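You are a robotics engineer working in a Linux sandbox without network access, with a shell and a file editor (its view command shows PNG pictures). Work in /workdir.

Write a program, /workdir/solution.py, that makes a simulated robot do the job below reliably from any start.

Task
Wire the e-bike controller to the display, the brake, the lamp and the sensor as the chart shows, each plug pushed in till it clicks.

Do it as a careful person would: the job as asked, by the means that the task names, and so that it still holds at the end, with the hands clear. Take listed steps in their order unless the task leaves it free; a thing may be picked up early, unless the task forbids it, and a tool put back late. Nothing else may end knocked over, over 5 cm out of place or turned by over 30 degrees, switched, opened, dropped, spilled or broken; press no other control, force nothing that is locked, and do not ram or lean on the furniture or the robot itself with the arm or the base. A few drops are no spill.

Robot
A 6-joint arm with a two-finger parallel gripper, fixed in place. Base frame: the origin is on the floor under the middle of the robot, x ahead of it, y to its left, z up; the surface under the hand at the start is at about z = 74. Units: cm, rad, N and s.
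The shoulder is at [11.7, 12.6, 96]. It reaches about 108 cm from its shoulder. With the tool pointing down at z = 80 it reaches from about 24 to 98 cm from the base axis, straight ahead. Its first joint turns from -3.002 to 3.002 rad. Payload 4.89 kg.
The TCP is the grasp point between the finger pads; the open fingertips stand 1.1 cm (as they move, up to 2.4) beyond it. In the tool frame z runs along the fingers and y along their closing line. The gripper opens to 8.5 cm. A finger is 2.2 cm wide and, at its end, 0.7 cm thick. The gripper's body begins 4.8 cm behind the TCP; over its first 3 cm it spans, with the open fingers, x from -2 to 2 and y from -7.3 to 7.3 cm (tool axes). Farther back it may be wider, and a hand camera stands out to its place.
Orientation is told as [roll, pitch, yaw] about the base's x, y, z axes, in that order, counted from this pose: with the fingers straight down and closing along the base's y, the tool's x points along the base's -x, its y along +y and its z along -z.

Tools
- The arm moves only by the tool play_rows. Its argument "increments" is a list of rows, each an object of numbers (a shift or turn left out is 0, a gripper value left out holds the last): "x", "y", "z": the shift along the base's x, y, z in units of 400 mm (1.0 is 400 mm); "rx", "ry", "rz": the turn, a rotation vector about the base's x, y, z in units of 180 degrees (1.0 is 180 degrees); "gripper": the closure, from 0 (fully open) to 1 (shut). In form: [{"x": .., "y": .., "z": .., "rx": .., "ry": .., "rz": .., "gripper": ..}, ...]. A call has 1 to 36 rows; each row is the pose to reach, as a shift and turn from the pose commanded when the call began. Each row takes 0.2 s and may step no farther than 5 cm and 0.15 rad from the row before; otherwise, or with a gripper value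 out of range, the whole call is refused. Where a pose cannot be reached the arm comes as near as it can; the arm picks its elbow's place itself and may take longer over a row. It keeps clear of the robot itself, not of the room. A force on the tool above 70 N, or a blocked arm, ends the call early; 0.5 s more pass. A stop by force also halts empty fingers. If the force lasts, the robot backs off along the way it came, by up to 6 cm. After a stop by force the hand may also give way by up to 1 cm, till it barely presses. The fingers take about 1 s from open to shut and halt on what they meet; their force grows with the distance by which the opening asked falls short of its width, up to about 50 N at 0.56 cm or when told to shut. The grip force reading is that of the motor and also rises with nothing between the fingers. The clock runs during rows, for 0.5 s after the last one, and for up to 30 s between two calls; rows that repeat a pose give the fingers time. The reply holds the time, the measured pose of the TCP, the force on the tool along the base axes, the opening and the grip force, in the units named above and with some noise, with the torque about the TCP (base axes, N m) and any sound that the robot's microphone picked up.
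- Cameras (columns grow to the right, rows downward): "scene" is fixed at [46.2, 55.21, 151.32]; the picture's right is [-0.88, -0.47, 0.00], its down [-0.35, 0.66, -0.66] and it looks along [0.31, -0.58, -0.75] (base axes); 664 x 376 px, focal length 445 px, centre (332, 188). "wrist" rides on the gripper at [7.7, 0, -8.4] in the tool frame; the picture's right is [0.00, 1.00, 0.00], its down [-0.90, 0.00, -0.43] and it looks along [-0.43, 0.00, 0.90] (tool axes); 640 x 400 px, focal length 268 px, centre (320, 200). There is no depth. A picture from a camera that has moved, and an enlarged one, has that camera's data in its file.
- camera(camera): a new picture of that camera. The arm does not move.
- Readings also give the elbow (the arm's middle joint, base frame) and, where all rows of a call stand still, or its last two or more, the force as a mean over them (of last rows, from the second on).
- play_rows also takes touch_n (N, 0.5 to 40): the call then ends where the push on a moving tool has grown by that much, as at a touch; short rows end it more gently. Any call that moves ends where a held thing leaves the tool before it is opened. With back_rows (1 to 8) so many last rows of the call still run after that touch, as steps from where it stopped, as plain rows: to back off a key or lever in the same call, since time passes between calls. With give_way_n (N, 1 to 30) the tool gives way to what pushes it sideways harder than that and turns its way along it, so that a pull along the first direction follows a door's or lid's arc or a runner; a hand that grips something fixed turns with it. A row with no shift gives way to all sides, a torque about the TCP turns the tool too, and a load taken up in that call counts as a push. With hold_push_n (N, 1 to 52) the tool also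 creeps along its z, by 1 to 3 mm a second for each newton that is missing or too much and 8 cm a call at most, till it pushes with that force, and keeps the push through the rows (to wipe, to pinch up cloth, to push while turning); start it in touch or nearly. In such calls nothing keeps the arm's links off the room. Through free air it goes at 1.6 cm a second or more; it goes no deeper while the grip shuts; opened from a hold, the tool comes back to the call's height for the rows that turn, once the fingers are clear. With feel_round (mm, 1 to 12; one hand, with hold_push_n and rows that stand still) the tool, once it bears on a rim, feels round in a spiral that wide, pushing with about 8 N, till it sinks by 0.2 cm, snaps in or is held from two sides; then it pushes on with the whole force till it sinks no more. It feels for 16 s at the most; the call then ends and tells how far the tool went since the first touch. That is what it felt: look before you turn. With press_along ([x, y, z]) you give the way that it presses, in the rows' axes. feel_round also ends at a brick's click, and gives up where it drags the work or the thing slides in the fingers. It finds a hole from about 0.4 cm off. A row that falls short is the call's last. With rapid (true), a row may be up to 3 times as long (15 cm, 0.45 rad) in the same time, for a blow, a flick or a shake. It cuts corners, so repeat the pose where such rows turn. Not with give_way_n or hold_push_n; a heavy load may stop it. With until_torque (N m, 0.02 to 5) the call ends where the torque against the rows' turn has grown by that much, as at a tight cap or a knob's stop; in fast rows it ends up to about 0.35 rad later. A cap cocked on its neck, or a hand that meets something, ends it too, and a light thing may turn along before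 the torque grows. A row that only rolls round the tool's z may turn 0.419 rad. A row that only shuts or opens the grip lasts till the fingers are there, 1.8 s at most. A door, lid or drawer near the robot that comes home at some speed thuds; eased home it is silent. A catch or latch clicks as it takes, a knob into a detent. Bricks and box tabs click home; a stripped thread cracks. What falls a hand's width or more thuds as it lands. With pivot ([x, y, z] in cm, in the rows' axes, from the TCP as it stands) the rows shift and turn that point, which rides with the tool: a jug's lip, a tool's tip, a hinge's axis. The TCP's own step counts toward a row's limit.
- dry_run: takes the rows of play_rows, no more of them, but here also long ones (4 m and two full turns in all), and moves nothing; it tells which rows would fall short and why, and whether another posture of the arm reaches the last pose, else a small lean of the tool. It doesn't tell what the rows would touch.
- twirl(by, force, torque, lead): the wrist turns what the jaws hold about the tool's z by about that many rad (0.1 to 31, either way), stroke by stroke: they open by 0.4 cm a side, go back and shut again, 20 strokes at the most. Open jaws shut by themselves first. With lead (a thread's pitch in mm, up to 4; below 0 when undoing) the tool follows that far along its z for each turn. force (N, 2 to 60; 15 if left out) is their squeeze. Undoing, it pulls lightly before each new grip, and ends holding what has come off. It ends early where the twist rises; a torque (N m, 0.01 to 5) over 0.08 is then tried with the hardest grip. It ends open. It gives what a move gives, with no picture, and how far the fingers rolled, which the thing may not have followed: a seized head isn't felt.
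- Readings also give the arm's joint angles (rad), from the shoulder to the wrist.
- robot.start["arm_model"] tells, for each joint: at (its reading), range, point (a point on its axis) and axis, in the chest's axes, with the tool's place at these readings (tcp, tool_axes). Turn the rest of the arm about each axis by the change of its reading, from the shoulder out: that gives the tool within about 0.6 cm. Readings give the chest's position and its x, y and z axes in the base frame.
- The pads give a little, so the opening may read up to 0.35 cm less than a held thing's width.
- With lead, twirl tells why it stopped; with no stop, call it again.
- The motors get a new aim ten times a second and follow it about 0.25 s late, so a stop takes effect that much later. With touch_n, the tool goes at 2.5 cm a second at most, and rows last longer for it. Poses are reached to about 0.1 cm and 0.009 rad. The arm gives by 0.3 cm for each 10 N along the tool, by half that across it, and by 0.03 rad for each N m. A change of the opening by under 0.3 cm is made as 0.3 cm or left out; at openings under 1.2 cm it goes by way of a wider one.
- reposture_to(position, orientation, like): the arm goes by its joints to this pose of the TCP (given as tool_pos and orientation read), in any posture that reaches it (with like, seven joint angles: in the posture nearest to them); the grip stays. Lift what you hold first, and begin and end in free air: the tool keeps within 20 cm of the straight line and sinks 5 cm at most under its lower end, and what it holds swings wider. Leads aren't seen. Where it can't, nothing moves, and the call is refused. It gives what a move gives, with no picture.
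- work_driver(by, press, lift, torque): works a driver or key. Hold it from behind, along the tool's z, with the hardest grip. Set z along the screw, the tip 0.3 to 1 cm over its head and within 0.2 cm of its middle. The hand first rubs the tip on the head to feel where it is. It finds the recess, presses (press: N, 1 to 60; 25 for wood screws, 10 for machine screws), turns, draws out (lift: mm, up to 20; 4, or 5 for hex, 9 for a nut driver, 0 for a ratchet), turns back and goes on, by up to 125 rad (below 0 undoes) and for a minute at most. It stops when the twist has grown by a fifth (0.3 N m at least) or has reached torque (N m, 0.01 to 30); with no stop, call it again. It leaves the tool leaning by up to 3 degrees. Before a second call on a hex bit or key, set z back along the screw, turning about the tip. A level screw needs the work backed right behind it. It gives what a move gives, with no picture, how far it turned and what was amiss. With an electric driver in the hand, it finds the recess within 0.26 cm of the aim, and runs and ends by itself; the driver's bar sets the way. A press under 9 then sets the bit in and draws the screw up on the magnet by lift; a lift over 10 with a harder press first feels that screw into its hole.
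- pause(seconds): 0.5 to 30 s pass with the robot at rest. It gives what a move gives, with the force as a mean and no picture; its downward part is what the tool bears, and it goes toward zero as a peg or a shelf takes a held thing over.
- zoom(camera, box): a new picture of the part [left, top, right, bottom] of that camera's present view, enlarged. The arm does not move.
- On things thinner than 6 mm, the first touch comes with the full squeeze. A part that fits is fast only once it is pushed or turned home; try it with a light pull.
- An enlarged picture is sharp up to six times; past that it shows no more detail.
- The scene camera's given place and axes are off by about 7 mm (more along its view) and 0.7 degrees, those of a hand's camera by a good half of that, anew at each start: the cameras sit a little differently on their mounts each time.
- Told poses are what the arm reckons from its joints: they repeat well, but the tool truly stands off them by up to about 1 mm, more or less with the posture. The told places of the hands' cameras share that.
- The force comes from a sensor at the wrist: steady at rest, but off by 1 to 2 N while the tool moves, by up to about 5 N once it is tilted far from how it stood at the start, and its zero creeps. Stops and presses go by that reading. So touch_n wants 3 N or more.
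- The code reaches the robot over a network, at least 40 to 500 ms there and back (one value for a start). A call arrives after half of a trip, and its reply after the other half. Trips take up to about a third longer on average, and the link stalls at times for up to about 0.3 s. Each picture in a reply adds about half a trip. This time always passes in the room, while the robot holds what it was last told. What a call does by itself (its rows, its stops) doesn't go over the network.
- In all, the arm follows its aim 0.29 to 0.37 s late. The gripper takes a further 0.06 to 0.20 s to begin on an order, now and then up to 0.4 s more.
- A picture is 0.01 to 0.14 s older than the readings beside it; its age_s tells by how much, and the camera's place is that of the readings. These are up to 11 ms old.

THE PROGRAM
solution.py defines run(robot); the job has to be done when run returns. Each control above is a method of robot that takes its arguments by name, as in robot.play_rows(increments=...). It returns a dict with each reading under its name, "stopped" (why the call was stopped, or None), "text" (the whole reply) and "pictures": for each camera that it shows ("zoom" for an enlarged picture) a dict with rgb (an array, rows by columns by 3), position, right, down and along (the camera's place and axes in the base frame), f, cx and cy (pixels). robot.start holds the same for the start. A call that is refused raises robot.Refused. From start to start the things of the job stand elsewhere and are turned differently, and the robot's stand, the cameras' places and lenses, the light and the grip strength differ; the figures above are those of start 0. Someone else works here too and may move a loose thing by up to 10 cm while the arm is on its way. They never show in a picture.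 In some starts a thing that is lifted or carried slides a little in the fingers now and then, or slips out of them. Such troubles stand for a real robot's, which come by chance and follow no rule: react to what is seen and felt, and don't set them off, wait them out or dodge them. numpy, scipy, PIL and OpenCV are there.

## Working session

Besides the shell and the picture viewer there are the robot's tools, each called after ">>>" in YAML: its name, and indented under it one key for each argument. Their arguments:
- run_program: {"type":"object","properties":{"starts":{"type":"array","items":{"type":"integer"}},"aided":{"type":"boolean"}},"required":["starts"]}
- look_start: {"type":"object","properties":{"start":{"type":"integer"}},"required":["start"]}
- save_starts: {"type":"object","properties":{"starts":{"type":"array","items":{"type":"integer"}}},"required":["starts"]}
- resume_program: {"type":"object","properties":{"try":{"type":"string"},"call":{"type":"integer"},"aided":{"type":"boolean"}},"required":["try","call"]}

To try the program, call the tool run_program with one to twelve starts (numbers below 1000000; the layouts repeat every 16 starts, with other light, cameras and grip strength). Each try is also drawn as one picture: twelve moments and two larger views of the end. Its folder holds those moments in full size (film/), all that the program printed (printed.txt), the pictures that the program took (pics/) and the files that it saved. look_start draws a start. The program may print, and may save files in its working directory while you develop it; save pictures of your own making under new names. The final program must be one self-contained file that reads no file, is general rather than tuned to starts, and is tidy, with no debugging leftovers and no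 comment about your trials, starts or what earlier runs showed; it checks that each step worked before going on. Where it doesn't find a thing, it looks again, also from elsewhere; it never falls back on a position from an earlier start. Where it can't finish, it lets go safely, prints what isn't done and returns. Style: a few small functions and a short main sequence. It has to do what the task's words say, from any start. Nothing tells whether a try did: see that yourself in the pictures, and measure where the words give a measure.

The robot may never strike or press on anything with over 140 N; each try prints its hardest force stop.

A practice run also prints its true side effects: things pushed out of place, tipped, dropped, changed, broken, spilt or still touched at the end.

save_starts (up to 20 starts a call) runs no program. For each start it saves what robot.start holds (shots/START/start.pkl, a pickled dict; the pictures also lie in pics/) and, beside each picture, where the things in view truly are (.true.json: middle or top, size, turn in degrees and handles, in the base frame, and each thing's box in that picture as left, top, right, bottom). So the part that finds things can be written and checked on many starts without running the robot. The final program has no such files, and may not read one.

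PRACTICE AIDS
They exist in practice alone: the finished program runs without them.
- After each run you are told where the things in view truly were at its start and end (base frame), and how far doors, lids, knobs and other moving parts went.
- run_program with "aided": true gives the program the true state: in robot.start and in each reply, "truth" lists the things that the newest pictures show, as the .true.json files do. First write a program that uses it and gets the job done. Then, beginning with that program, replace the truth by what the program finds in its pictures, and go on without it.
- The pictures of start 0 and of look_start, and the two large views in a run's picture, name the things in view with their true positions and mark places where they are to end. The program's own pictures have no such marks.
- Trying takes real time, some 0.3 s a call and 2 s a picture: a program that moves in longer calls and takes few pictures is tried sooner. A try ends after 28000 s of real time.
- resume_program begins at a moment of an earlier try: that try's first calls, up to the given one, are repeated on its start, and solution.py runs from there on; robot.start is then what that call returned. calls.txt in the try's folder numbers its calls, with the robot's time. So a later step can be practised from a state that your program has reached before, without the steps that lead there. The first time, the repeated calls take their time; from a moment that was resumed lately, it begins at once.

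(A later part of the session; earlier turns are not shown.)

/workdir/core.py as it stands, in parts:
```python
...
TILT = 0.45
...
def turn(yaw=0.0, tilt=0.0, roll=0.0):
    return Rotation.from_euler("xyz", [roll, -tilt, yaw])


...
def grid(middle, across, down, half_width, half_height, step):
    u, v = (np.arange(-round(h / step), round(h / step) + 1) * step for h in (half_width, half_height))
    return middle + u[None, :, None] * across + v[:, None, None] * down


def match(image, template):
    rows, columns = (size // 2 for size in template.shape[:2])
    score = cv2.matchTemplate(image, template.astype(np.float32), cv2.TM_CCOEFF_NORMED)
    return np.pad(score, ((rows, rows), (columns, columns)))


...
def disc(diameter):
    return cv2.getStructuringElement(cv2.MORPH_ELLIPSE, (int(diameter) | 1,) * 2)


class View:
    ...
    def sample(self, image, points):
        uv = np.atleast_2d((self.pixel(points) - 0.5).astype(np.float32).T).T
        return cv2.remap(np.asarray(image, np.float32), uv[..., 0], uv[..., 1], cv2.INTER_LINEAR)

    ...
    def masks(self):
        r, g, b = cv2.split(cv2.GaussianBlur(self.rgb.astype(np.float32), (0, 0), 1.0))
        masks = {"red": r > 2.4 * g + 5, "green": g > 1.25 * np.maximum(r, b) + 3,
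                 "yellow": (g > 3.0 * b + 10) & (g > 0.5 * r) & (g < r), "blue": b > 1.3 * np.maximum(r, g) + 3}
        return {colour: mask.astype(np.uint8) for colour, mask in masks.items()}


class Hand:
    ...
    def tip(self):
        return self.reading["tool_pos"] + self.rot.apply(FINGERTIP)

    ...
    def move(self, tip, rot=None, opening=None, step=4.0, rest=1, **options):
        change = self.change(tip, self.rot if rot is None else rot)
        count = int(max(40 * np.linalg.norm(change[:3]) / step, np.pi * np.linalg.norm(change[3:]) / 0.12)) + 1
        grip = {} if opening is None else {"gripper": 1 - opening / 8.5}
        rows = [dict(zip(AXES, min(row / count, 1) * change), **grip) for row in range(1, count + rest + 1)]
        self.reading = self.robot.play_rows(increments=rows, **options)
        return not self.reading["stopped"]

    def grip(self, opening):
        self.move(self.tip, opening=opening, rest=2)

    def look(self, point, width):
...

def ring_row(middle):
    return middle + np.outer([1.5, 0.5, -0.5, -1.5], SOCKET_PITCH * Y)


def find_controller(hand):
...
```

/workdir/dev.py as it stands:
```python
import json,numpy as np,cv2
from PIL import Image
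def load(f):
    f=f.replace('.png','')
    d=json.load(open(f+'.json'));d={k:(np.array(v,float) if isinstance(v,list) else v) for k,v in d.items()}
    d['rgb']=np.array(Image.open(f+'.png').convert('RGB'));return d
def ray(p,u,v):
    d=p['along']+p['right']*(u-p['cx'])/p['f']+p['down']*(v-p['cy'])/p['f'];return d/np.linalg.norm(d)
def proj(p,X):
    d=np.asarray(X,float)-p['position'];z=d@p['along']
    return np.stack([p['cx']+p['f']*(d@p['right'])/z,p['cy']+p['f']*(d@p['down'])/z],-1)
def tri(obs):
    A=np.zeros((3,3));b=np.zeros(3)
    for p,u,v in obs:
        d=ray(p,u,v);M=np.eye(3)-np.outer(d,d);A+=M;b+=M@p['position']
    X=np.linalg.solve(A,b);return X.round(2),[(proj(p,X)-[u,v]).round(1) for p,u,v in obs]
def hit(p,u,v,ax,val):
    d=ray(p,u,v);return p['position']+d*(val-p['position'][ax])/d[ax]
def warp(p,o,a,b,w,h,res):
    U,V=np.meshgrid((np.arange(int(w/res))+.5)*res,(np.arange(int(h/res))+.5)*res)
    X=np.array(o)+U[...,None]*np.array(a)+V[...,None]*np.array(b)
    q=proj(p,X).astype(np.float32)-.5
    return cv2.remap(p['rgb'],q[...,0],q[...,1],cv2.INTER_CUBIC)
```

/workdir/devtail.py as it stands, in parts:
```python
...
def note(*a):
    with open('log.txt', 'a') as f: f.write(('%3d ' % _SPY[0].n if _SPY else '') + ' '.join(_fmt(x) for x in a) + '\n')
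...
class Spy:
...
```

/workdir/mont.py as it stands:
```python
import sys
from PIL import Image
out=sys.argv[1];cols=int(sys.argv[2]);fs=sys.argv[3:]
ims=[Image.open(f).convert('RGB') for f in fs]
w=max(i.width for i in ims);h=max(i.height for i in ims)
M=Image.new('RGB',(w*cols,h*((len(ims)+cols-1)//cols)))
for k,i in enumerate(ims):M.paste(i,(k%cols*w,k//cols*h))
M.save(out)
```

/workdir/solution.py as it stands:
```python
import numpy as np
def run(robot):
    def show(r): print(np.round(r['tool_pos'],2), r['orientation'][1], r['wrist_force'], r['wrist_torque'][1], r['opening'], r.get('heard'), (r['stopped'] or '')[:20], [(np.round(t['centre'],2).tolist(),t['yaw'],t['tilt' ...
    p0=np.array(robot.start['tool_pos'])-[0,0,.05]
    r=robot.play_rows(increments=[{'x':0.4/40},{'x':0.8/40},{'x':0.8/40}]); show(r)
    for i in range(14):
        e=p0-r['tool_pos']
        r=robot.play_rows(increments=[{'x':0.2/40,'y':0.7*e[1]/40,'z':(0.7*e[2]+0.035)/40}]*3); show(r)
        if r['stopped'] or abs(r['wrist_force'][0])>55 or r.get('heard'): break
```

```bash
cd /workdir && python3 - <<'EOF'
src=open('core.py').read()
head=src[:src.index('def ring_row')]
open('/tmp/head.py','w').write(head)
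EOF
cat /tmp/head.py > solution.py; cat >> solution.py <<'EOF'
def run(robot):
    hand=Hand(robot)
    def show(r): print(np.round(hand.tip,2), r['orientation'][1], r['wrist_force'], r['opening'], r['gripper_force'], r.get('heard'), (r['stopped'] or '')[:20], [(np.round(t['centre'],2).tolist(),t['yaw'],t['tilt']) for t in r.get('truth',[]) if t['name']=='green plug' and t['centre'][1]>20])
    rot=turn(0,TILT)
    line=np.array([0,38.52,76.78])
    def press(line,limit,go_on=False):
        for i in range(14):
            hand.move(np.array([hand.tip[0]+0.3,line[1],line[2]+0.05]),rot,rest=1); show(hand.reading)
            if (hand.reading.get('heard') and not go_on) or -hand.reading['wrist_force'][0]>limit: break
    hand.move(np.array([hand.tip[0]+0.6,*line[1:]]),rot,step=0.3)
    press(line,22)
    f=-hand.reading['wrist_force'][0]
    hand.move(hand.tip-0.033*f*X,rot); show(hand.reading)
    hand.grip(2.0); show(hand.reading)
    line2=line-0.5*Z
    hand.move(np.array([80.1-0.5-1.4-1.0-0.35,*line2[1:]]),rot,step=1); show(hand.reading)
    hand.grip(0); show(hand.reading)
    press(line2,55,True)
    hand.move(hand.tip-1.5*X,rot); show(hand.reading)
    hand.grip(2.4)
    hand.move(hand.tip+3*rot.apply(Z)); show(hand.reading)
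EOF
```

```text
(no output)
```

>>> resume_program:
  try: "008_start15"
  call: 173
  aided: true

```text
start 15: the program ran to its end; ended at 343 s after 21 calls; force stops 0; side effects: none; picture: runs/017_start15/film.png
truly, at the start (base frame, cm): green lead middle [61.7, 25.8, 74.3]; green plug middle [72.2, 10.7, 74.6], turned -87.0 degrees; green plug middle [70.7, 41.9, 74.6], turned -87.0 degrees; red lead middle [65.7, 30.3, 74.3]; red plug middle [69.3, 18.6, 74.6], turned -107.0 degrees; red plug middle [75.2, 38.0, 74.6], turned -107.0 degrees; blue lead middle [61.0, -8.6, 74.3]; blue plug middle [68.0, 1.4, 74.7], turned -91.0 degrees; blue plug middle [67.6, -18.9, 74.6], turned -91.0 degrees; yellow lead middle [69.2, -13.1, 74.3]; yellow plug middle [79.1, -0.3, 74.6], turned -105.0 degrees; yellow plug middle [70.8, -30.4, 74.6], turned -105.0 degrees
truly, at the end (base frame, cm): green lead middle [65.7, 24.9, 74.6]; green plug middle [72.2, 10.6, 74.7], turned -86.0 degrees; green plug middle [79.7, 38.4, 76.7], turned -88.0 degrees; red lead middle [71.7, 19.8, 75.4]; red plug middle [80.0, 13.7, 76.8], turned -90.0 degrees; red plug middle [80.0, 26.0, 76.8], turned -91.0 degrees; blue lead middle [71.7, -5.8, 75.4]; blue plug middle [80.0, 0.3, 76.8], turned -90.0 degrees; blue plug middle [80.0, -12.0, 76.8], turned -90.0 degrees; yellow lead middle [73.7, -9.1, 75.1]; yellow plug middle [80.0, 4.7, 76.8], turned -90.0 degrees; yellow plug middle [80.0, -24.5, 76.8], turned -90.0 degrees; wiring chart middle [110.2, 10.3, 87.3], turned -82.0 degrees
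[79.23 38.55 76.78] -0.447 [-6.9, 0.8, -0.2] 1.27 44.1 None  [([79.2, 38.5, 76.7], -90.0, 90)]
[79.26 38.56 76.78] -0.44 [-13.6, 0.2, 1.0] 1.27 43.3 None  [([79.3, 38.5, 76.7], -90.0, 90)]
[79.44 38.53 76.82] -0.45 [-16.2, 0.4, 0.0] 1.27 43.3 None  [([79.4, 38.5, 76.8], -90.0, 91)]
[79.5  38.54 76.83] -0.443 [-23.5, -0.4, 0.7] 1.27 43.6 None  [([79.5, 38.5, 76.8], -90.0, 90)]
[79.53 38.53 76.76] -0.464 [-1.6, 1.8, -2.6] 1.27 43.6 None  [([79.5, 38.5, 76.7], -90.0, 91)]
[79.57 38.43 76.88] -0.471 [-0.3, 0.0, -0.8] 2.04 0.0 None  [([79.5, 38.5, 76.7], -89.0, 91)]
[76.85 38.51 76.28] -0.45 [0.6, -0.4, -0.1] 2.04 0.1 None  [([79.5, 38.5, 76.7], -89.0, 91)]
[76.83 38.51 76.29] -0.45 [0.5, 0.0, 0.0] 0.36 41.0 None  [([79.5, 38.5, 76.6], -90.0, 96)]
[76.88 38.52 76.28] -0.443 [-5.6, -1.0, 0.9] 0.4 40.9 None  [([79.5, 38.5, 76.6], -90.0, 96)]
[76.98 38.56 76.28] -0.445 [-10.5, -1.6, 0.2] 0.4 40.4 None  [([79.5, 38.5, 76.5], -90.0, 97)]
[77.09 38.6  76.24] -0.447 [-16.3, -0.5, -0.9] 0.4 40.7 None  [([79.5, 38.5, 76.5], -91.0, 98)]
[77.18 38.57 76.17] -0.442 [-19.9, 1.3, -1.8] 0.4 40.6 None  [([79.5, 38.5, 76.5], -91.0, 99)]
[77.21 38.54 76.18] -0.44 [-26.9, 0.5, -3.2] 0.4 40.3 None  [([79.5, 38.5, 76.5], -90.0, 99)]
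[77.35 38.55 76.34] -0.447 [-33.8, -0.4, -2.8] 0.4 40.9 None  [([79.6, 38.5, 76.5], -90.0, 98)]
[77.36 38.55 76.35] -0.449 [-41.0, -1.2, -0.6] 0.4 40.9 None  [([79.6, 38.5, 76.5], -90.0, 98)]
[77.38 38.57 76.35] -0.442 [-49.5, -2.2, 0.2] 0.4 40.4 None  [([79.6, 38.5, 76.5], -90.0, 98)]
[77.38 38.58 76.35] -0.443 [-57.0, -0.9, 1.3] 0.4 41.1 None  [([79.7, 38.5, 76.5], -91.0, 98)]
[77.41 38.4  76.63] -0.485 [-16.9, 0.5, -0.6] 0.4 40.7 None  [([79.7, 38.4, 76.7], -88.0, 94)]
[76.68 38.25 79.43] -0.502 [0.1, -0.2, -0.4] 2.4 0.1 None  [([79.7, 38.4, 76.7], -88.0, 93)]
```

```bash
cd /workdir && sed -i 's/hand.grip(0); show/hand.grip(0.75); show/; s/80.1-0.5-1.4-1.0-0.35/80.1-0.5-1.4-1.0-0.6/; s/press(line2,55,True)/press(line2+0.05*Z,55,True)/' solution.py && sed -i 's/^    def show(r): print(np.round(hand.tip,2), r\[.orientation.\]\[1\], /    def show(r): print(np.round(hand.tip,2), /' solution.py && tail -22 solution.py | head -3 | cut -c1-100
```

```text
def run(robot):
    hand=Hand(robot)
```

>>> resume_program:
  try: "008_start15"
  call: 173
  aided: true

```text
start 15: the program ran to its end; ended at 345 s after 23 calls; force stops 0; side effects: none; picture: runs/018_start15/film.png
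truly, at the start (base frame, cm): green lead middle [61.7, 25.8, 74.3]; green plug middle [72.2, 10.7, 74.6], turned -87.0 degrees; green plug middle [70.7, 41.9, 74.6], turned -87.0 degrees; red lead middle [65.7, 30.3, 74.3]; red plug middle [69.3, 18.6, 74.6], turned -107.0 degrees; red plug middle [75.2, 38.0, 74.6], turned -107.0 degrees; blue lead middle [61.0, -8.6, 74.3]; blue plug middle [68.0, 1.4, 74.7], turned -91.0 degrees; blue plug middle [67.6, -18.9, 74.6], turned -91.0 degrees; yellow lead middle [69.2, -13.1, 74.3]; yellow plug middle [79.1, -0.3, 74.6], turned -105.0 degrees; yellow plug middle [70.8, -30.4, 74.6], turned -105.0 degrees
truly, at the end (base frame, cm): green lead middle [65.8, 24.9, 74.7]; green plug middle [72.2, 10.6, 74.7], turned -86.0 degrees; green plug middle [80.0, 38.5, 76.8], turned -90.0 degrees; red lead middle [71.7, 19.8, 75.4]; red plug middle [80.0, 13.7, 76.8], turned -90.0 degrees; red plug middle [80.0, 26.0, 76.8], turned -91.0 degrees; blue lead middle [71.7, -5.8, 75.4]; blue plug middle [80.0, 0.3, 76.8], turned -90.0 degrees; blue plug middle [80.0, -12.0, 76.8], turned -90.0 degrees; yellow lead middle [73.7, -9.1, 75.1]; yellow plug middle [80.0, 4.7, 76.8], turned -90.0 degrees; yellow plug middle [80.0, -24.5, 76.8], turned -90.0 degrees; wiring chart middle [110.2, 10.3, 87.3], turned -82.0 degrees
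[79.23 38.55 76.78] [-6.9, 0.8, -0.2] 1.27 44.1 None  [([79.2, 38.5, 76.7], -90.0, 90)]
[79.26 38.56 76.78] [-13.6, 0.2, 1.0] 1.27 43.3 None  [([79.3, 38.5, 76.7], -90.0, 90)]
[79.44 38.53 76.82] [-16.2, 0.4, 0.0] 1.27 43.3 None  [([79.4, 38.5, 76.8], -90.0, 91)]
[79.5  38.54 76.83] [-23.5, -0.4, 0.7] 1.27 43.6 None  [([79.5, 38.5, 76.8], -90.0, 90)]
[79.53 38.53 76.76] [-1.6, 1.8, -2.6] 1.27 43.6 None  [([79.5, 38.5, 76.7], -90.0, 91)]
[79.57 38.43 76.88] [-0.3, 0.0, -0.8] 2.04 0.0 None  [([79.5, 38.5, 76.7], -89.0, 91)]
[76.59 38.54 76.28] [0.6, -0.4, -0.1] 2.04 0.1 None  [([79.5, 38.5, 76.7], -89.0, 91)]
[76.59 38.53 76.28] [0.8, -0.3, -0.3] 0.68 0.1 None  [([79.5, 38.5, 76.7], -89.0, 91)]
[76.86 38.53 76.39] [0.0, 0.0, -0.2] 0.68 0.1 None  [([79.5, 38.5, 76.7], -90.0, 92)]
[77.1  38.53 76.4 ] [-0.2, -0.5, -0.1] 0.68 0.5 None  [([79.5, 38.5, 76.7], -90.0, 92)]
[77.24 38.53 76.31] [-5.8, 0.8, 0.0] 0.68 0.2 None  [([79.5, 38.5, 76.7], -90.0, 93)]
[77.26 38.55 76.28] [-13.3, -0.3, 0.0] 0.68 0.0 None  [([79.5, 38.5, 76.6], -90.0, 94)]
[77.28 38.59 76.26] [-21.5, -0.6, -0.5] 0.68 0.2 None  [([79.5, 38.5, 76.6], -91.0, 94)]
[77.3  38.57 76.27] [-28.2, -0.2, -1.1] 0.68 0.2 None  [([79.6, 38.5, 76.6], -90.0, 94)]
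[77.78 38.49 76.54] [-23.6, 0.1, -0.4] 0.72 1.0 snap  [([80.0, 38.5, 76.8], -90.0, 90)]
[77.79 38.52 76.54] [-34.1, -2.1, 4.3] 0.72 0.6 None  [([80.0, 38.5, 76.8], -90.0, 90)]
[77.81 38.55 76.53] [-42.5, -3.8, 7.3] 0.76 1.3 None  [([80.0, 38.5, 76.8], -90.0, 90)]
[77.81 38.55 76.52] [-51.2, -2.8, 12.3] 0.76 1.6 None  [([80.0, 38.5, 76.8], -90.0, 90)]
[77.82 38.56 76.5 ] [-60.9, -4.3, 14.3] 0.76 2.0 None  [([80.0, 38.5, 76.8], -90.0, 90)]
[77.78 38.53 76.43] [-17.6, 0.7, 7.7] 0.72 1.4 None  [([80.0, 38.5, 76.8], -90.0, 91)]
[77.05 38.29 78.81] [0.0, -0.2, -0.5] 2.4 0.0 None  [([80.0, 38.5, 76.8], -90.0, 91)]
```

```bash
cd /workdir && sed -i 's/line2=line-0.5\*Z/line2=line-0.8*Z/; s/press(line2+0.05\*Z,55,True)/press(line2+0.05*Z,55)/' solution.py
```

```text
(no output)
```

>>> resume_program:
  try: "008_start15"
  call: 173
  aided: true

```text
start 15: the program ran to its end; ended at 340 s after 19 calls; force stops 0; side effects: none; picture: runs/019_start15/film.png
truly, at the start (base frame, cm): green lead middle [61.7, 25.8, 74.3]; green plug middle [72.2, 10.7, 74.6], turned -87.0 degrees; green plug middle [70.7, 41.9, 74.6], turned -87.0 degrees; red lead middle [65.7, 30.3, 74.3]; red plug middle [69.3, 18.6, 74.6], turned -107.0 degrees; red plug middle [75.2, 38.0, 74.6], turned -107.0 degrees; blue lead middle [61.0, -8.6, 74.3]; blue plug middle [68.0, 1.4, 74.7], turned -91.0 degrees; blue plug middle [67.6, -18.9, 74.6], turned -91.0 degrees; yellow lead middle [69.2, -13.1, 74.3]; yellow plug middle [79.1, -0.3, 74.6], turned -105.0 degrees; yellow plug middle [70.8, -30.4, 74.6], turned -105.0 degrees
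truly, at the end (base frame, cm): green lead middle [65.8, 24.9, 74.9]; green plug middle [72.2, 10.6, 74.7], turned -86.0 degrees; green plug middle [80.0, 38.4, 76.9], turned -88.0 degrees; red lead middle [71.7, 19.8, 75.4]; red plug middle [80.0, 13.7, 76.8], turned -90.0 degrees; red plug middle [80.0, 26.0, 76.8], turned -91.0 degrees; blue lead middle [71.7, -5.8, 75.4]; blue plug middle [80.0, 0.3, 76.8], turned -90.0 degrees; blue plug middle [80.0, -12.0, 76.8], turned -90.0 degrees; yellow lead middle [73.7, -9.1, 75.1]; yellow plug middle [80.0, 4.7, 76.8], turned -90.0 degrees; yellow plug middle [80.0, -24.5, 76.8], turned -90.0 degrees; wiring chart middle [110.2, 10.3, 87.3], turned -82.0 degrees
[79.23 38.55 76.78] [-6.9, 0.8, -0.2] 1.27 44.1 None  [([79.2, 38.5, 76.7], -90.0, 90)]
[79.26 38.56 76.78] [-13.6, 0.2, 1.0] 1.27 43.3 None  [([79.3, 38.5, 76.7], -90.0, 90)]
[79.44 38.53 76.82] [-16.2, 0.4, 0.0] 1.27 43.3 None  [([79.4, 38.5, 76.8], -90.0, 91)]
[79.5  38.54 76.83] [-23.5, -0.4, 0.7] 1.27 43.6 None  [([79.5, 38.5, 76.8], -90.0, 90)]
[79.53 38.53 76.76] [-1.6, 1.8, -2.6] 1.27 43.6 None  [([79.5, 38.5, 76.7], -90.0, 91)]
[79.57 38.43 76.88] [-0.3, 0.0, -0.8] 2.04 0.0 None  [([79.5, 38.5, 76.7], -89.0, 91)]
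[76.56 38.52 75.99] [0.3, 0.1, 0.0] 2.04 0.1 None  [([79.5, 38.5, 76.7], -89.0, 91)]
[76.57 38.51 75.99] [0.1, 0.1, -0.3] 0.68 0.4 None  [([79.5, 38.5, 76.7], -90.0, 91)]
[76.73 38.54 76.05] [-2.8, 0.5, -0.8] 0.72 1.7 None  [([79.5, 38.5, 76.8], -90.0, 91)]
[77.01 38.55 76.04] [-5.2, 0.3, -0.9] 0.79 3.7 None  [([79.5, 38.5, 76.8], -90.0, 91)]
[77.21 38.55 76.  ] [-6.9, 0.8, -1.1] 0.84 4.6 None  [([79.5, 38.5, 76.8], -90.0, 91)]
[77.24 38.56 76.  ] [-13.3, 0.0, -1.2] 0.89 5.3 None  [([79.5, 38.5, 76.8], -90.0, 90)]
[77.27 38.52 76.  ] [-20.5, 0.9, -2.2] 0.89 5.3 None  [([79.5, 38.5, 76.8], -90.0, 91)]
[77.31 38.55 75.95] [-27.4, -0.7, -2.5] 0.89 4.9 None  [([79.6, 38.5, 76.7], -90.0, 91)]
[77.79 38.53 76.21] [-23.4, 0.6, -2.5] 0.89 5.6 snap  [([80.0, 38.5, 76.9], -90.0, 87)]
[77.11 38.34 76.54] [0.5, -0.2, -0.3] 0.84 0.1 None  [([80.0, 38.4, 76.9], -88.0, 87)]
[75.85 38.35 79.23] [0.4, -0.1, -0.5] 2.44 0.1 None  [([80.0, 38.4, 76.9], -88.0, 87)]
```

```bash
cd /workdir
ls runs/008_start12/pics/*.png | sed -n '15,17p;38,41p;$p' ; python3 mont.py /tmp/m.png 2 runs/008_start12/pics/000_scene.png $(ls runs/008_start12/pics/*.png | sed -n '15,16p;$p')
```

```text
runs/008_start12/pics/033_zoom.png
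runs/008_start12/pics/036_zoom.png
runs/008_start12/pics/041_zoom.png
runs/008_start12/pics/157_zoom.png
runs/008_start12/pics/161_zoom.png
runs/008_start12/pics/169_zoom.png
runs/008_start12/pics/174_zoom.png
runs/008_start12/pics/322_zoom.png
```

View /tmp/m.png

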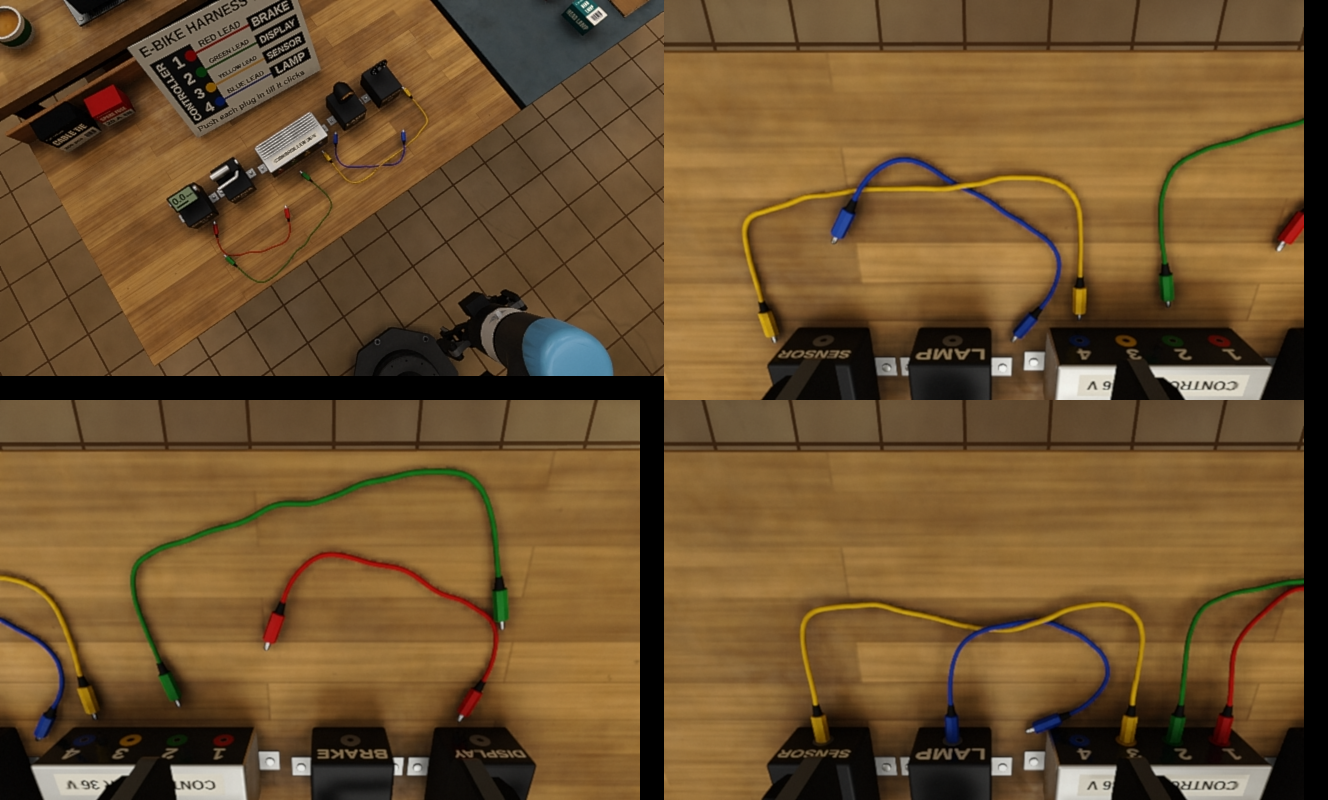

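```bash
cd /workdir && python3 - <<'EOF'
src=open('core.py').read()
src=src[:src.index('def run(robot)')]
src+='''
def run(robot):
    robot = Spy(robot)
    hand = Hand(robot)
    middle = find_controller(hand)
    note('middle', middle)
    for shift, rot in (([-12, 0, 18], turn(0, 0.95)), ([-8, -10, 24], turn(0.25, 0.75))):
        hand.move(middle + shift, rot)
        hand.look(middle + [22, 0, 10], 64).rgb.sum()
'''
open('solution.py','w').write(src+open('devtail.py').read())
EOF
python3 mont.py /tmp/m.png 2 runs/008_start12/pics/0{19,22,24,27}_zoom.png
```

```text
Traceback (most recent call last):
  File "/workdir/mont.py", line 4, in <module>
    ims=[Image.open(f).convert('RGB') for f in fs]
         ~~~~~~~~~~^^^
FileNotFoundError: [Errno 2] No such file or directory: 'runs/008_start12/pics/019_zoom.png'
```

View /tmp/m.png

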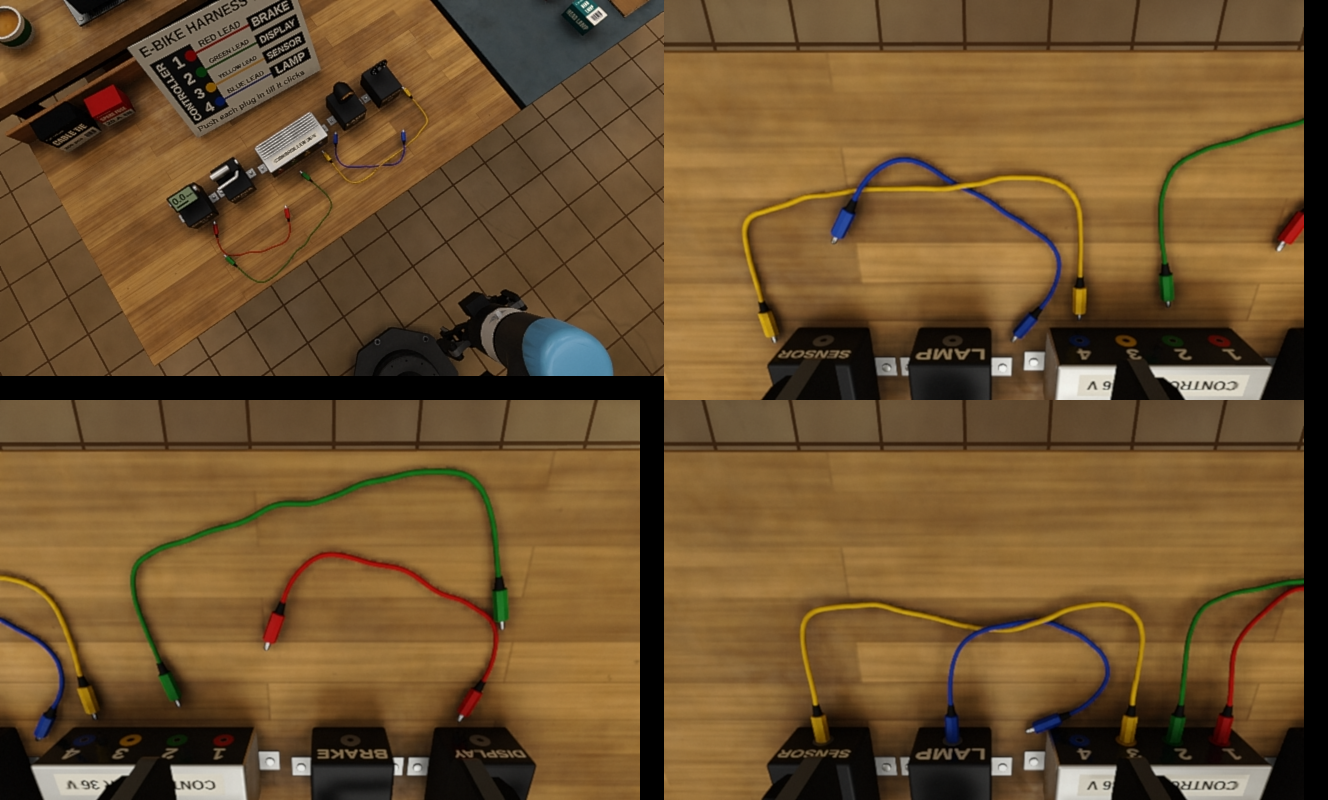

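>>> run_program:
  starts: [2,5,7,12,15]

```text
start 2: the program ran to its end; ended at 8 s after 6 calls; force stops 0; side effects: none; picture: runs/020_start2/film.png
truly, at the start (base frame, cm): green lead middle [61.1, 12.1, 74.3]; green plug middle [73.2, -1.8, 74.6], turned -81.0 degrees; green plug middle [68.2, 29.1, 74.6], turned -81.0 degrees; red lead middle [69.8, 16.9, 74.3]; red plug middle [77.5, 7.4, 74.6], turned -85.0 degrees; red plug middle [75.7, 27.6, 74.6], turned -85.0 degrees; blue lead middle [68.1, -16.1, 74.3]; blue plug middle [79.1, -10.7, 74.6], turned -120.0 degrees; blue plug middle [68.9, -28.3, 74.6], turned -120.0 degrees; yellow lead middle [59.0, -21.5, 74.2]; yellow plug middle [69.4, -6.2, 74.6], turned -92.0 degrees; yellow plug middle [68.2, -37.4, 74.6], turned -92.0 degrees
truly, at the end (base frame, cm): green lead middle [61.1, 12.1, 74.3]; green plug middle [73.2, -1.8, 74.6], turned -81.0 degrees; green plug middle [68.2, 29.1, 74.6], turned -81.0 degrees; red lead middle [69.8, 16.9, 74.3]; red plug middle [77.5, 7.4, 74.6], turned -85.0 degrees; red plug middle [75.7, 27.6, 74.6], turned -85.0 degrees; blue lead middle [68.1, -16.1, 74.3]; blue plug middle [79.1, -10.7, 74.6], turned -120.0 degrees; yellow lead middle [59.0, -21.5, 74.2]; yellow plug middle [69.4, -6.2, 74.6], turned -92.0 degrees; wiring chart middle [111.0, -3.6, 87.3], turned -93.0 degrees

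start 5: the program ran to its end; ended at 8 s after 6 calls; force stops 0; side effects: none; picture: runs/020_start5/film.png
truly, at the start (base frame, cm): green lead middle [64.8, 16.6, 72.1]; green plug middle [73.2, 0.7, 74.6], turned -95.0 degrees; green plug middle [74.9, 31.4, 74.7], turned -92.0 degrees; red lead middle [76.8, 22.0, 74.3]; red plug middle [80.8, 10.4, 74.6], turned -105.0 degrees; red plug middle [85.9, 30.1, 74.6], turned -105.0 degrees; blue lead middle [81.5, -6.8, 74.3]; blue plug middle [88.4, 3.3, 74.6], turned -90.0 degrees; blue plug middle [88.2, -17.0, 74.6], turned -90.0 degrees; yellow lead middle [70.7, -15.7, 74.3]; yellow plug middle [82.8, -1.8, 74.7], turned -99.0 degrees; yellow plug middle [77.9, -32.7, 74.6], turned -99.0 degrees
truly, at the end (base frame, cm): green lead middle [64.8, 16.6, 72.1]; green plug middle [73.2, 0.7, 74.6], turned -95.0 degrees; green plug middle [74.9, 31.4, 74.7], turned -92.0 degrees; red lead middle [76.8, 22.0, 74.3]; red plug middle [80.8, 10.4, 74.6], turned -105.0 degrees; red plug middle [85.9, 30.1, 74.6], turned -105.0 degrees; blue lead middle [81.5, -6.8, 74.3]; blue plug middle [88.4, 3.3, 74.6], turned -90.0 degrees; yellow lead middle [70.7, -15.7, 74.3]; yellow plug middle [82.8, -1.8, 74.7], turned -99.0 degrees; wiring chart middle [118.7, -0.9, 87.3], turned -109.0 degrees

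start 7: the program ran to its end; ended at 8 s after 6 calls; force stops 0; side effects: none; picture: runs/020_start7/film.png
truly, at the start (base frame, cm): green lead middle [63.7, 20.0, 74.3]; green plug middle [68.4, 2.1, 74.6], turned -107.0 degrees; green plug middle [77.7, 32.0, 74.6], turned -107.0 degrees; red lead middle [69.9, 11.2, 74.3]; red plug middle [76.9, 1.2, 74.6], turned -89.0 degrees; red plug middle [76.5, 21.5, 74.6], turned -89.0 degrees; blue lead middle [67.8, -20.3, 74.3]; blue plug middle [75.0, -10.5, 74.6], turned -92.0 degrees; blue plug middle [74.2, -30.8, 74.6], turned -92.0 degrees; yellow lead middle [61.8, -24.0, 74.3]; yellow plug middle [68.7, -6.9, 74.6], turned -80.0 degrees; yellow plug middle [74.1, -37.7, 74.6], turned -80.0 degrees
truly, at the end (base frame, cm): green lead middle [63.7, 20.0, 74.3]; green plug middle [68.4, 2.1, 74.6], turned -107.0 degrees; green plug middle [77.7, 32.0, 74.6], turned -107.0 degrees; red lead middle [69.9, 11.2, 74.3]; red plug middle [76.9, 1.2, 74.6], turned -89.0 degrees; red plug middle [76.5, 21.5, 74.6], turned -89.0 degrees; blue lead middle [67.8, -20.3, 74.3]; blue plug middle [75.0, -10.5, 74.6], turned -92.0 degrees; blue plug middle [74.2, -30.8, 74.6], turned -92.0 degrees; yellow lead middle [61.8, -24.0, 74.3]; yellow plug middle [68.7, -6.9, 74.6], turned -80.0 degrees; yellow plug middle [74.1, -37.7, 74.6], turned -80.0 degrees; wiring chart middle [103.4, -1.2, 87.3], turned -86.0 degrees

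start 12: the program ran to its end; ended at 9 s after 6 calls; force stops 0; side effects: none; picture: runs/020_start12/film.png
truly, at the start (base frame, cm): green lead middle [73.3, 1.3, 74.3]; green plug middle [86.6, -11.4, 74.6], turned -75.0 degrees; green plug middle [78.8, 18.9, 74.6], turned -75.0 degrees; red lead middle [78.3, 10.9, 74.3]; red plug middle [80.8, -1.1, 74.6], turned -112.0 degrees; red plug middle [88.4, 17.8, 74.6], turned -112.0 degrees; blue lead middle [80.0, -29.4, 74.3]; blue plug middle [91.0, -24.8, 74.6], turned -126.0 degrees; blue plug middle [80.3, -41.6, 74.7], turned -123.0 degrees; yellow lead middle [79.7, -35.8, 74.4]; yellow plug middle [88.0, -19.6, 74.6], turned -86.0 degrees; yellow plug middle [90.7, -50.8, 74.6], turned -87.0 degrees
truly, at the end (base frame, cm): green lead middle [73.3, 1.3, 74.3]; green plug middle [86.6, -11.4, 74.6], turned -75.0 degrees; green plug middle [78.8, 18.9, 74.6], turned -75.0 degrees; red lead middle [78.3, 10.9, 74.3]; red plug middle [80.8, -1.1, 74.6], turned -112.0 degrees; red plug middle [88.4, 17.8, 74.6], turned -112.0 degrees; blue lead middle [80.0, -29.4, 74.3]; blue plug middle [91.0, -24.8, 74.6], turned -126.0 degrees; yellow lead middle [79.7, -35.8, 74.4]; yellow plug middle [88.0, -19.6, 74.6], turned -86.0 degrees; yellow plug middle [90.7, -50.8, 74.6], turned -87.0 degrees; wiring chart middle [122.5, -13.3, 87.3], turned -93.0 degrees

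start 15: the program ran to its end; ended at 7 s after 6 calls; force stops 0; side effects: none; picture: runs/020_start15/film.png
truly, at the start (base frame, cm): green lead middle [61.7, 25.8, 74.3]; green plug middle [72.2, 10.7, 74.6], turned -87.0 degrees; green plug middle [70.7, 41.9, 74.6], turned -87.0 degrees; red lead middle [65.7, 30.3, 74.3]; red plug middle [69.3, 18.6, 74.6], turned -107.0 degrees; red plug middle [75.2, 38.0, 74.6], turned -107.0 degrees; blue lead middle [61.0, -8.6, 74.3]; blue plug middle [68.0, 1.4, 74.7], turned -91.0 degrees; blue plug middle [67.6, -18.9, 74.6], turned -91.0 degrees; yellow lead middle [69.2, -13.1, 74.3]; yellow plug middle [79.1, -0.3, 74.6], turned -105.0 degrees; yellow plug middle [70.8, -30.4, 74.6], turned -105.0 degrees
truly, at the end (base frame, cm): green lead middle [61.7, 25.8, 74.3]; green plug middle [72.2, 10.7, 74.6], turned -87.0 degrees; green plug middle [70.7, 41.9, 74.6], turned -87.0 degrees; red lead middle [65.7, 30.3, 74.3]; red plug middle [69.3, 18.6, 74.6], turned -107.0 degrees; red plug middle [75.2, 38.0, 74.6], turned -107.0 degrees; blue lead middle [61.0, -8.6, 74.3]; blue plug middle [68.0, 1.4, 74.7], turned -91.0 degrees; yellow lead middle [69.2, -13.1, 74.3]; yellow plug middle [79.1, -0.3, 74.6], turned -105.0 degrees; wiring chart middle [110.2, 10.3, 87.3], turned -82.0 degrees
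```

```bash
cd /workdir && ls runs/020_start2/pics/*.png; python3 mont.py /tmp/m.png 2 $(for s in 5 12; do ls runs/020_start$s/pics/*zoom.png | tail -2; done) $(ls runs/008_start12/pics/*zoom.png | sed -n '9p;12p')
```

```text
runs/020_start2/pics/000_scene.png
runs/020_start2/pics/000_wrist.png
runs/020_start2/pics/002_zoom.png
runs/020_start2/pics/005_zoom.png
runs/020_start2/pics/007_zoom.png
```

View /tmp/m.png

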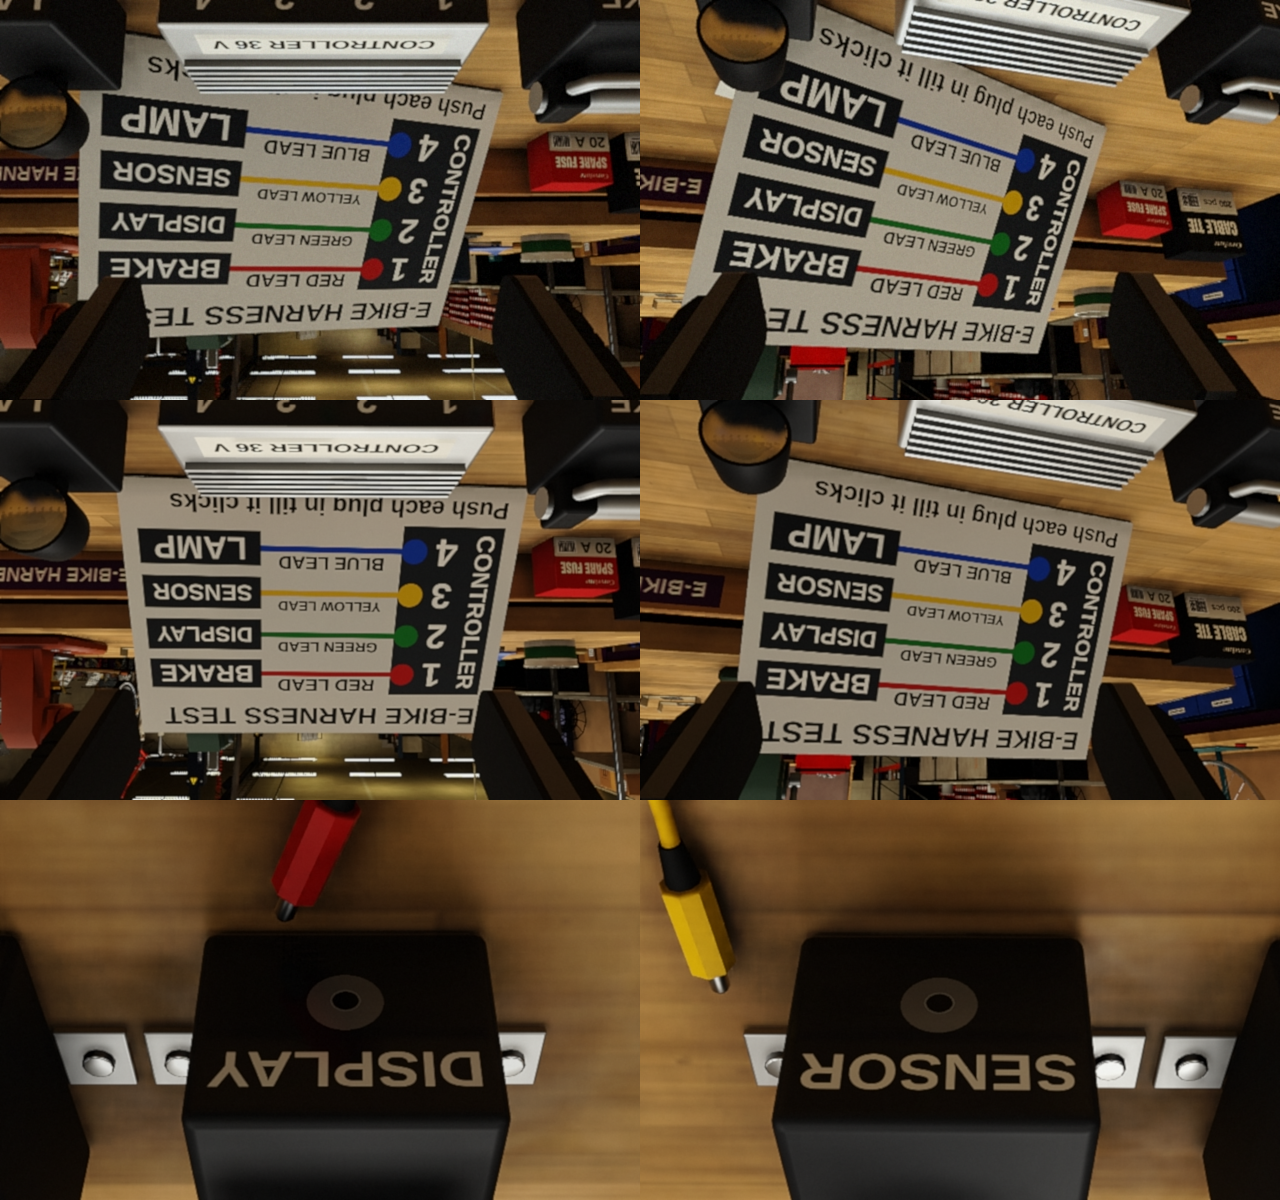

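```bash
cd /workdir && cat > chart_dev.py <<'EOF'
import glob,re,sys
from core import *
from dev import load
import core
core.note=lambda *a:None

def word(patch):
    grey = patch.mean(axis=-1)
    rows, columns = grey.shape
    dark, light = np.percentile(grey[rows // 3:-rows // 3, columns // 4:-columns // 4], (10, 90))
    _, labels = cv2.connectedComponents((grey > (dark + light) / 2).astype(np.uint8))
    letters = ~np.isin(labels, np.r_[0, labels[0], labels[-1], labels[:, 0], labels[:, -1]])
    letters = cv2.morphologyEx(letters.astype(np.uint8), cv2.MORPH_OPEN, disc(3))
    left, top, width, height = cv2.boundingRect(letters)
    if not width:
        return np.zeros((20, 80), np.float32)
    return cv2.blur(cv2.resize(letters[top:top + height, left:left + width].astype(np.float32), (80, 20), interpolation=cv2.INTER_AREA), (3, 3))

def chart_words(view):
    light = view.rgb.min(axis=-1)
    paper = cv2.blur(((light > 0.6 * view.rgb.max(axis=-1)) & (light > 60)).astype(np.float32), (1, 15)) > 0.35
    ends = []
    for mask in view.masks.values():
        _, labels = cv2.connectedComponents(mask)
        pixels = np.argwhere(labels == np.bincount(labels[paper & (mask > 0)], minlength=1).argmax())[:, ::-1]
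        ends.append([pixels[abs(pixels[:, 0] - edge) < 3].mean(axis=0) for edge in (pixels[:, 0].max(), pixels[:, 0].min())])
    rows = np.argsort(np.argsort(-np.array(ends)[:, 0, 1]))
    flat = np.array([[(-280, 80 * row + 40), (20, 80 * row + 40)] for row in rows], float)
    warp, _ = cv2.findHomography(np.reshape(ends, (8, 2)), flat.reshape(8, 2))
    column = cv2.warpPerspective(view.rgb, warp, (260, 320))
    return [column[80 * row:80 * row + 80] for row in rows]

if __name__=='__main__':
    out=[]
    for s in (2,5,7,12,15):
        log=open(f'runs/008_start{s}/log.txt').read()
        nums=[np.array(x.split(),float) for x in re.findall(r'\[([^\]]*)\]',[l for l in log.split('\n') if 'CAL' in l][0])]
        err=np.r_[nums[0],nums[1]/1000]; middle=nums[2]
        fs=sorted(glob.glob(f'runs/008_start{s}/pics/*zoom.png'))[8:12]
        labs=[]
        for f,o in zip(fs,(31.5,19,-19,-31.5)):
            v=View(load(f),err); labs.append(v.sample(v.rgb,grid(middle+[0,o,2.5],-Y,-Z,3.9,1.2,0.03)))
        row=[cv2.resize(np.clip(l*2,0,255).astype(np.uint8),(260,80)) for l in labs]
        out.append(np.vstack(row))
        for f in sorted(glob.glob(f'runs/020_start{s}/pics/*zoom.png'))[1:]:
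            ws=chart_words(View(load(f),np.zeros(6)))
            S=np.array([[match(word(a),word(b)).max() for b in labs] for a in ws])
            print(s,S.argmax(1),S.max(1).round(2),np.sort(S,1)[:,-2].round(2))
        out.append(np.vstack(ws))
    cv2.imwrite('/tmp/m.png',np.vstack([np.hstack(out[0::2]),np.hstack(out[1::2])])[...,::-1])
EOF
python3 chart_dev.py
```

```text
2 [1 0 0 2] [0.93 0.95 0.04 0.96] [0.08 0.01 0.03 0.05]
2 [1 0 3 2] [0.92 0.95 0.08 0.94] [0.07 0.01 0.03 0.04]
5 [1 0 3 2] [0.86 0.93 0.9  0.95] [0.07 0.06 0.04 0.03]
5 [1 0 3 2] [0.86 0.85 0.75 0.89] [0.05 0.03 0.03 0.03]
7 [3 0 3 2] [0.11 0.98 0.98 0.99] [0.06 0.1  0.05 0.07]
7 [3 0 3 2] [0.1  0.95 0.93 0.97] [0.05 0.11 0.05 0.05]
12 [1 0 3 2] [0.96 0.93 0.94 0.97] [0.09 0.06 0.04 0.06]
12 [1 0 3 2] [0.93 0.9  0.88 0.96] [0.08 0.05 0.04 0.05]
15 [1 0 3 2] [0.98 0.96 0.95 0.98] [0.08 0.06 0.08 0.06]
15 [1 0 3 2] [0.96 0.97 0.96 0.99] [0.07 0.05 0.09 0.06]
```

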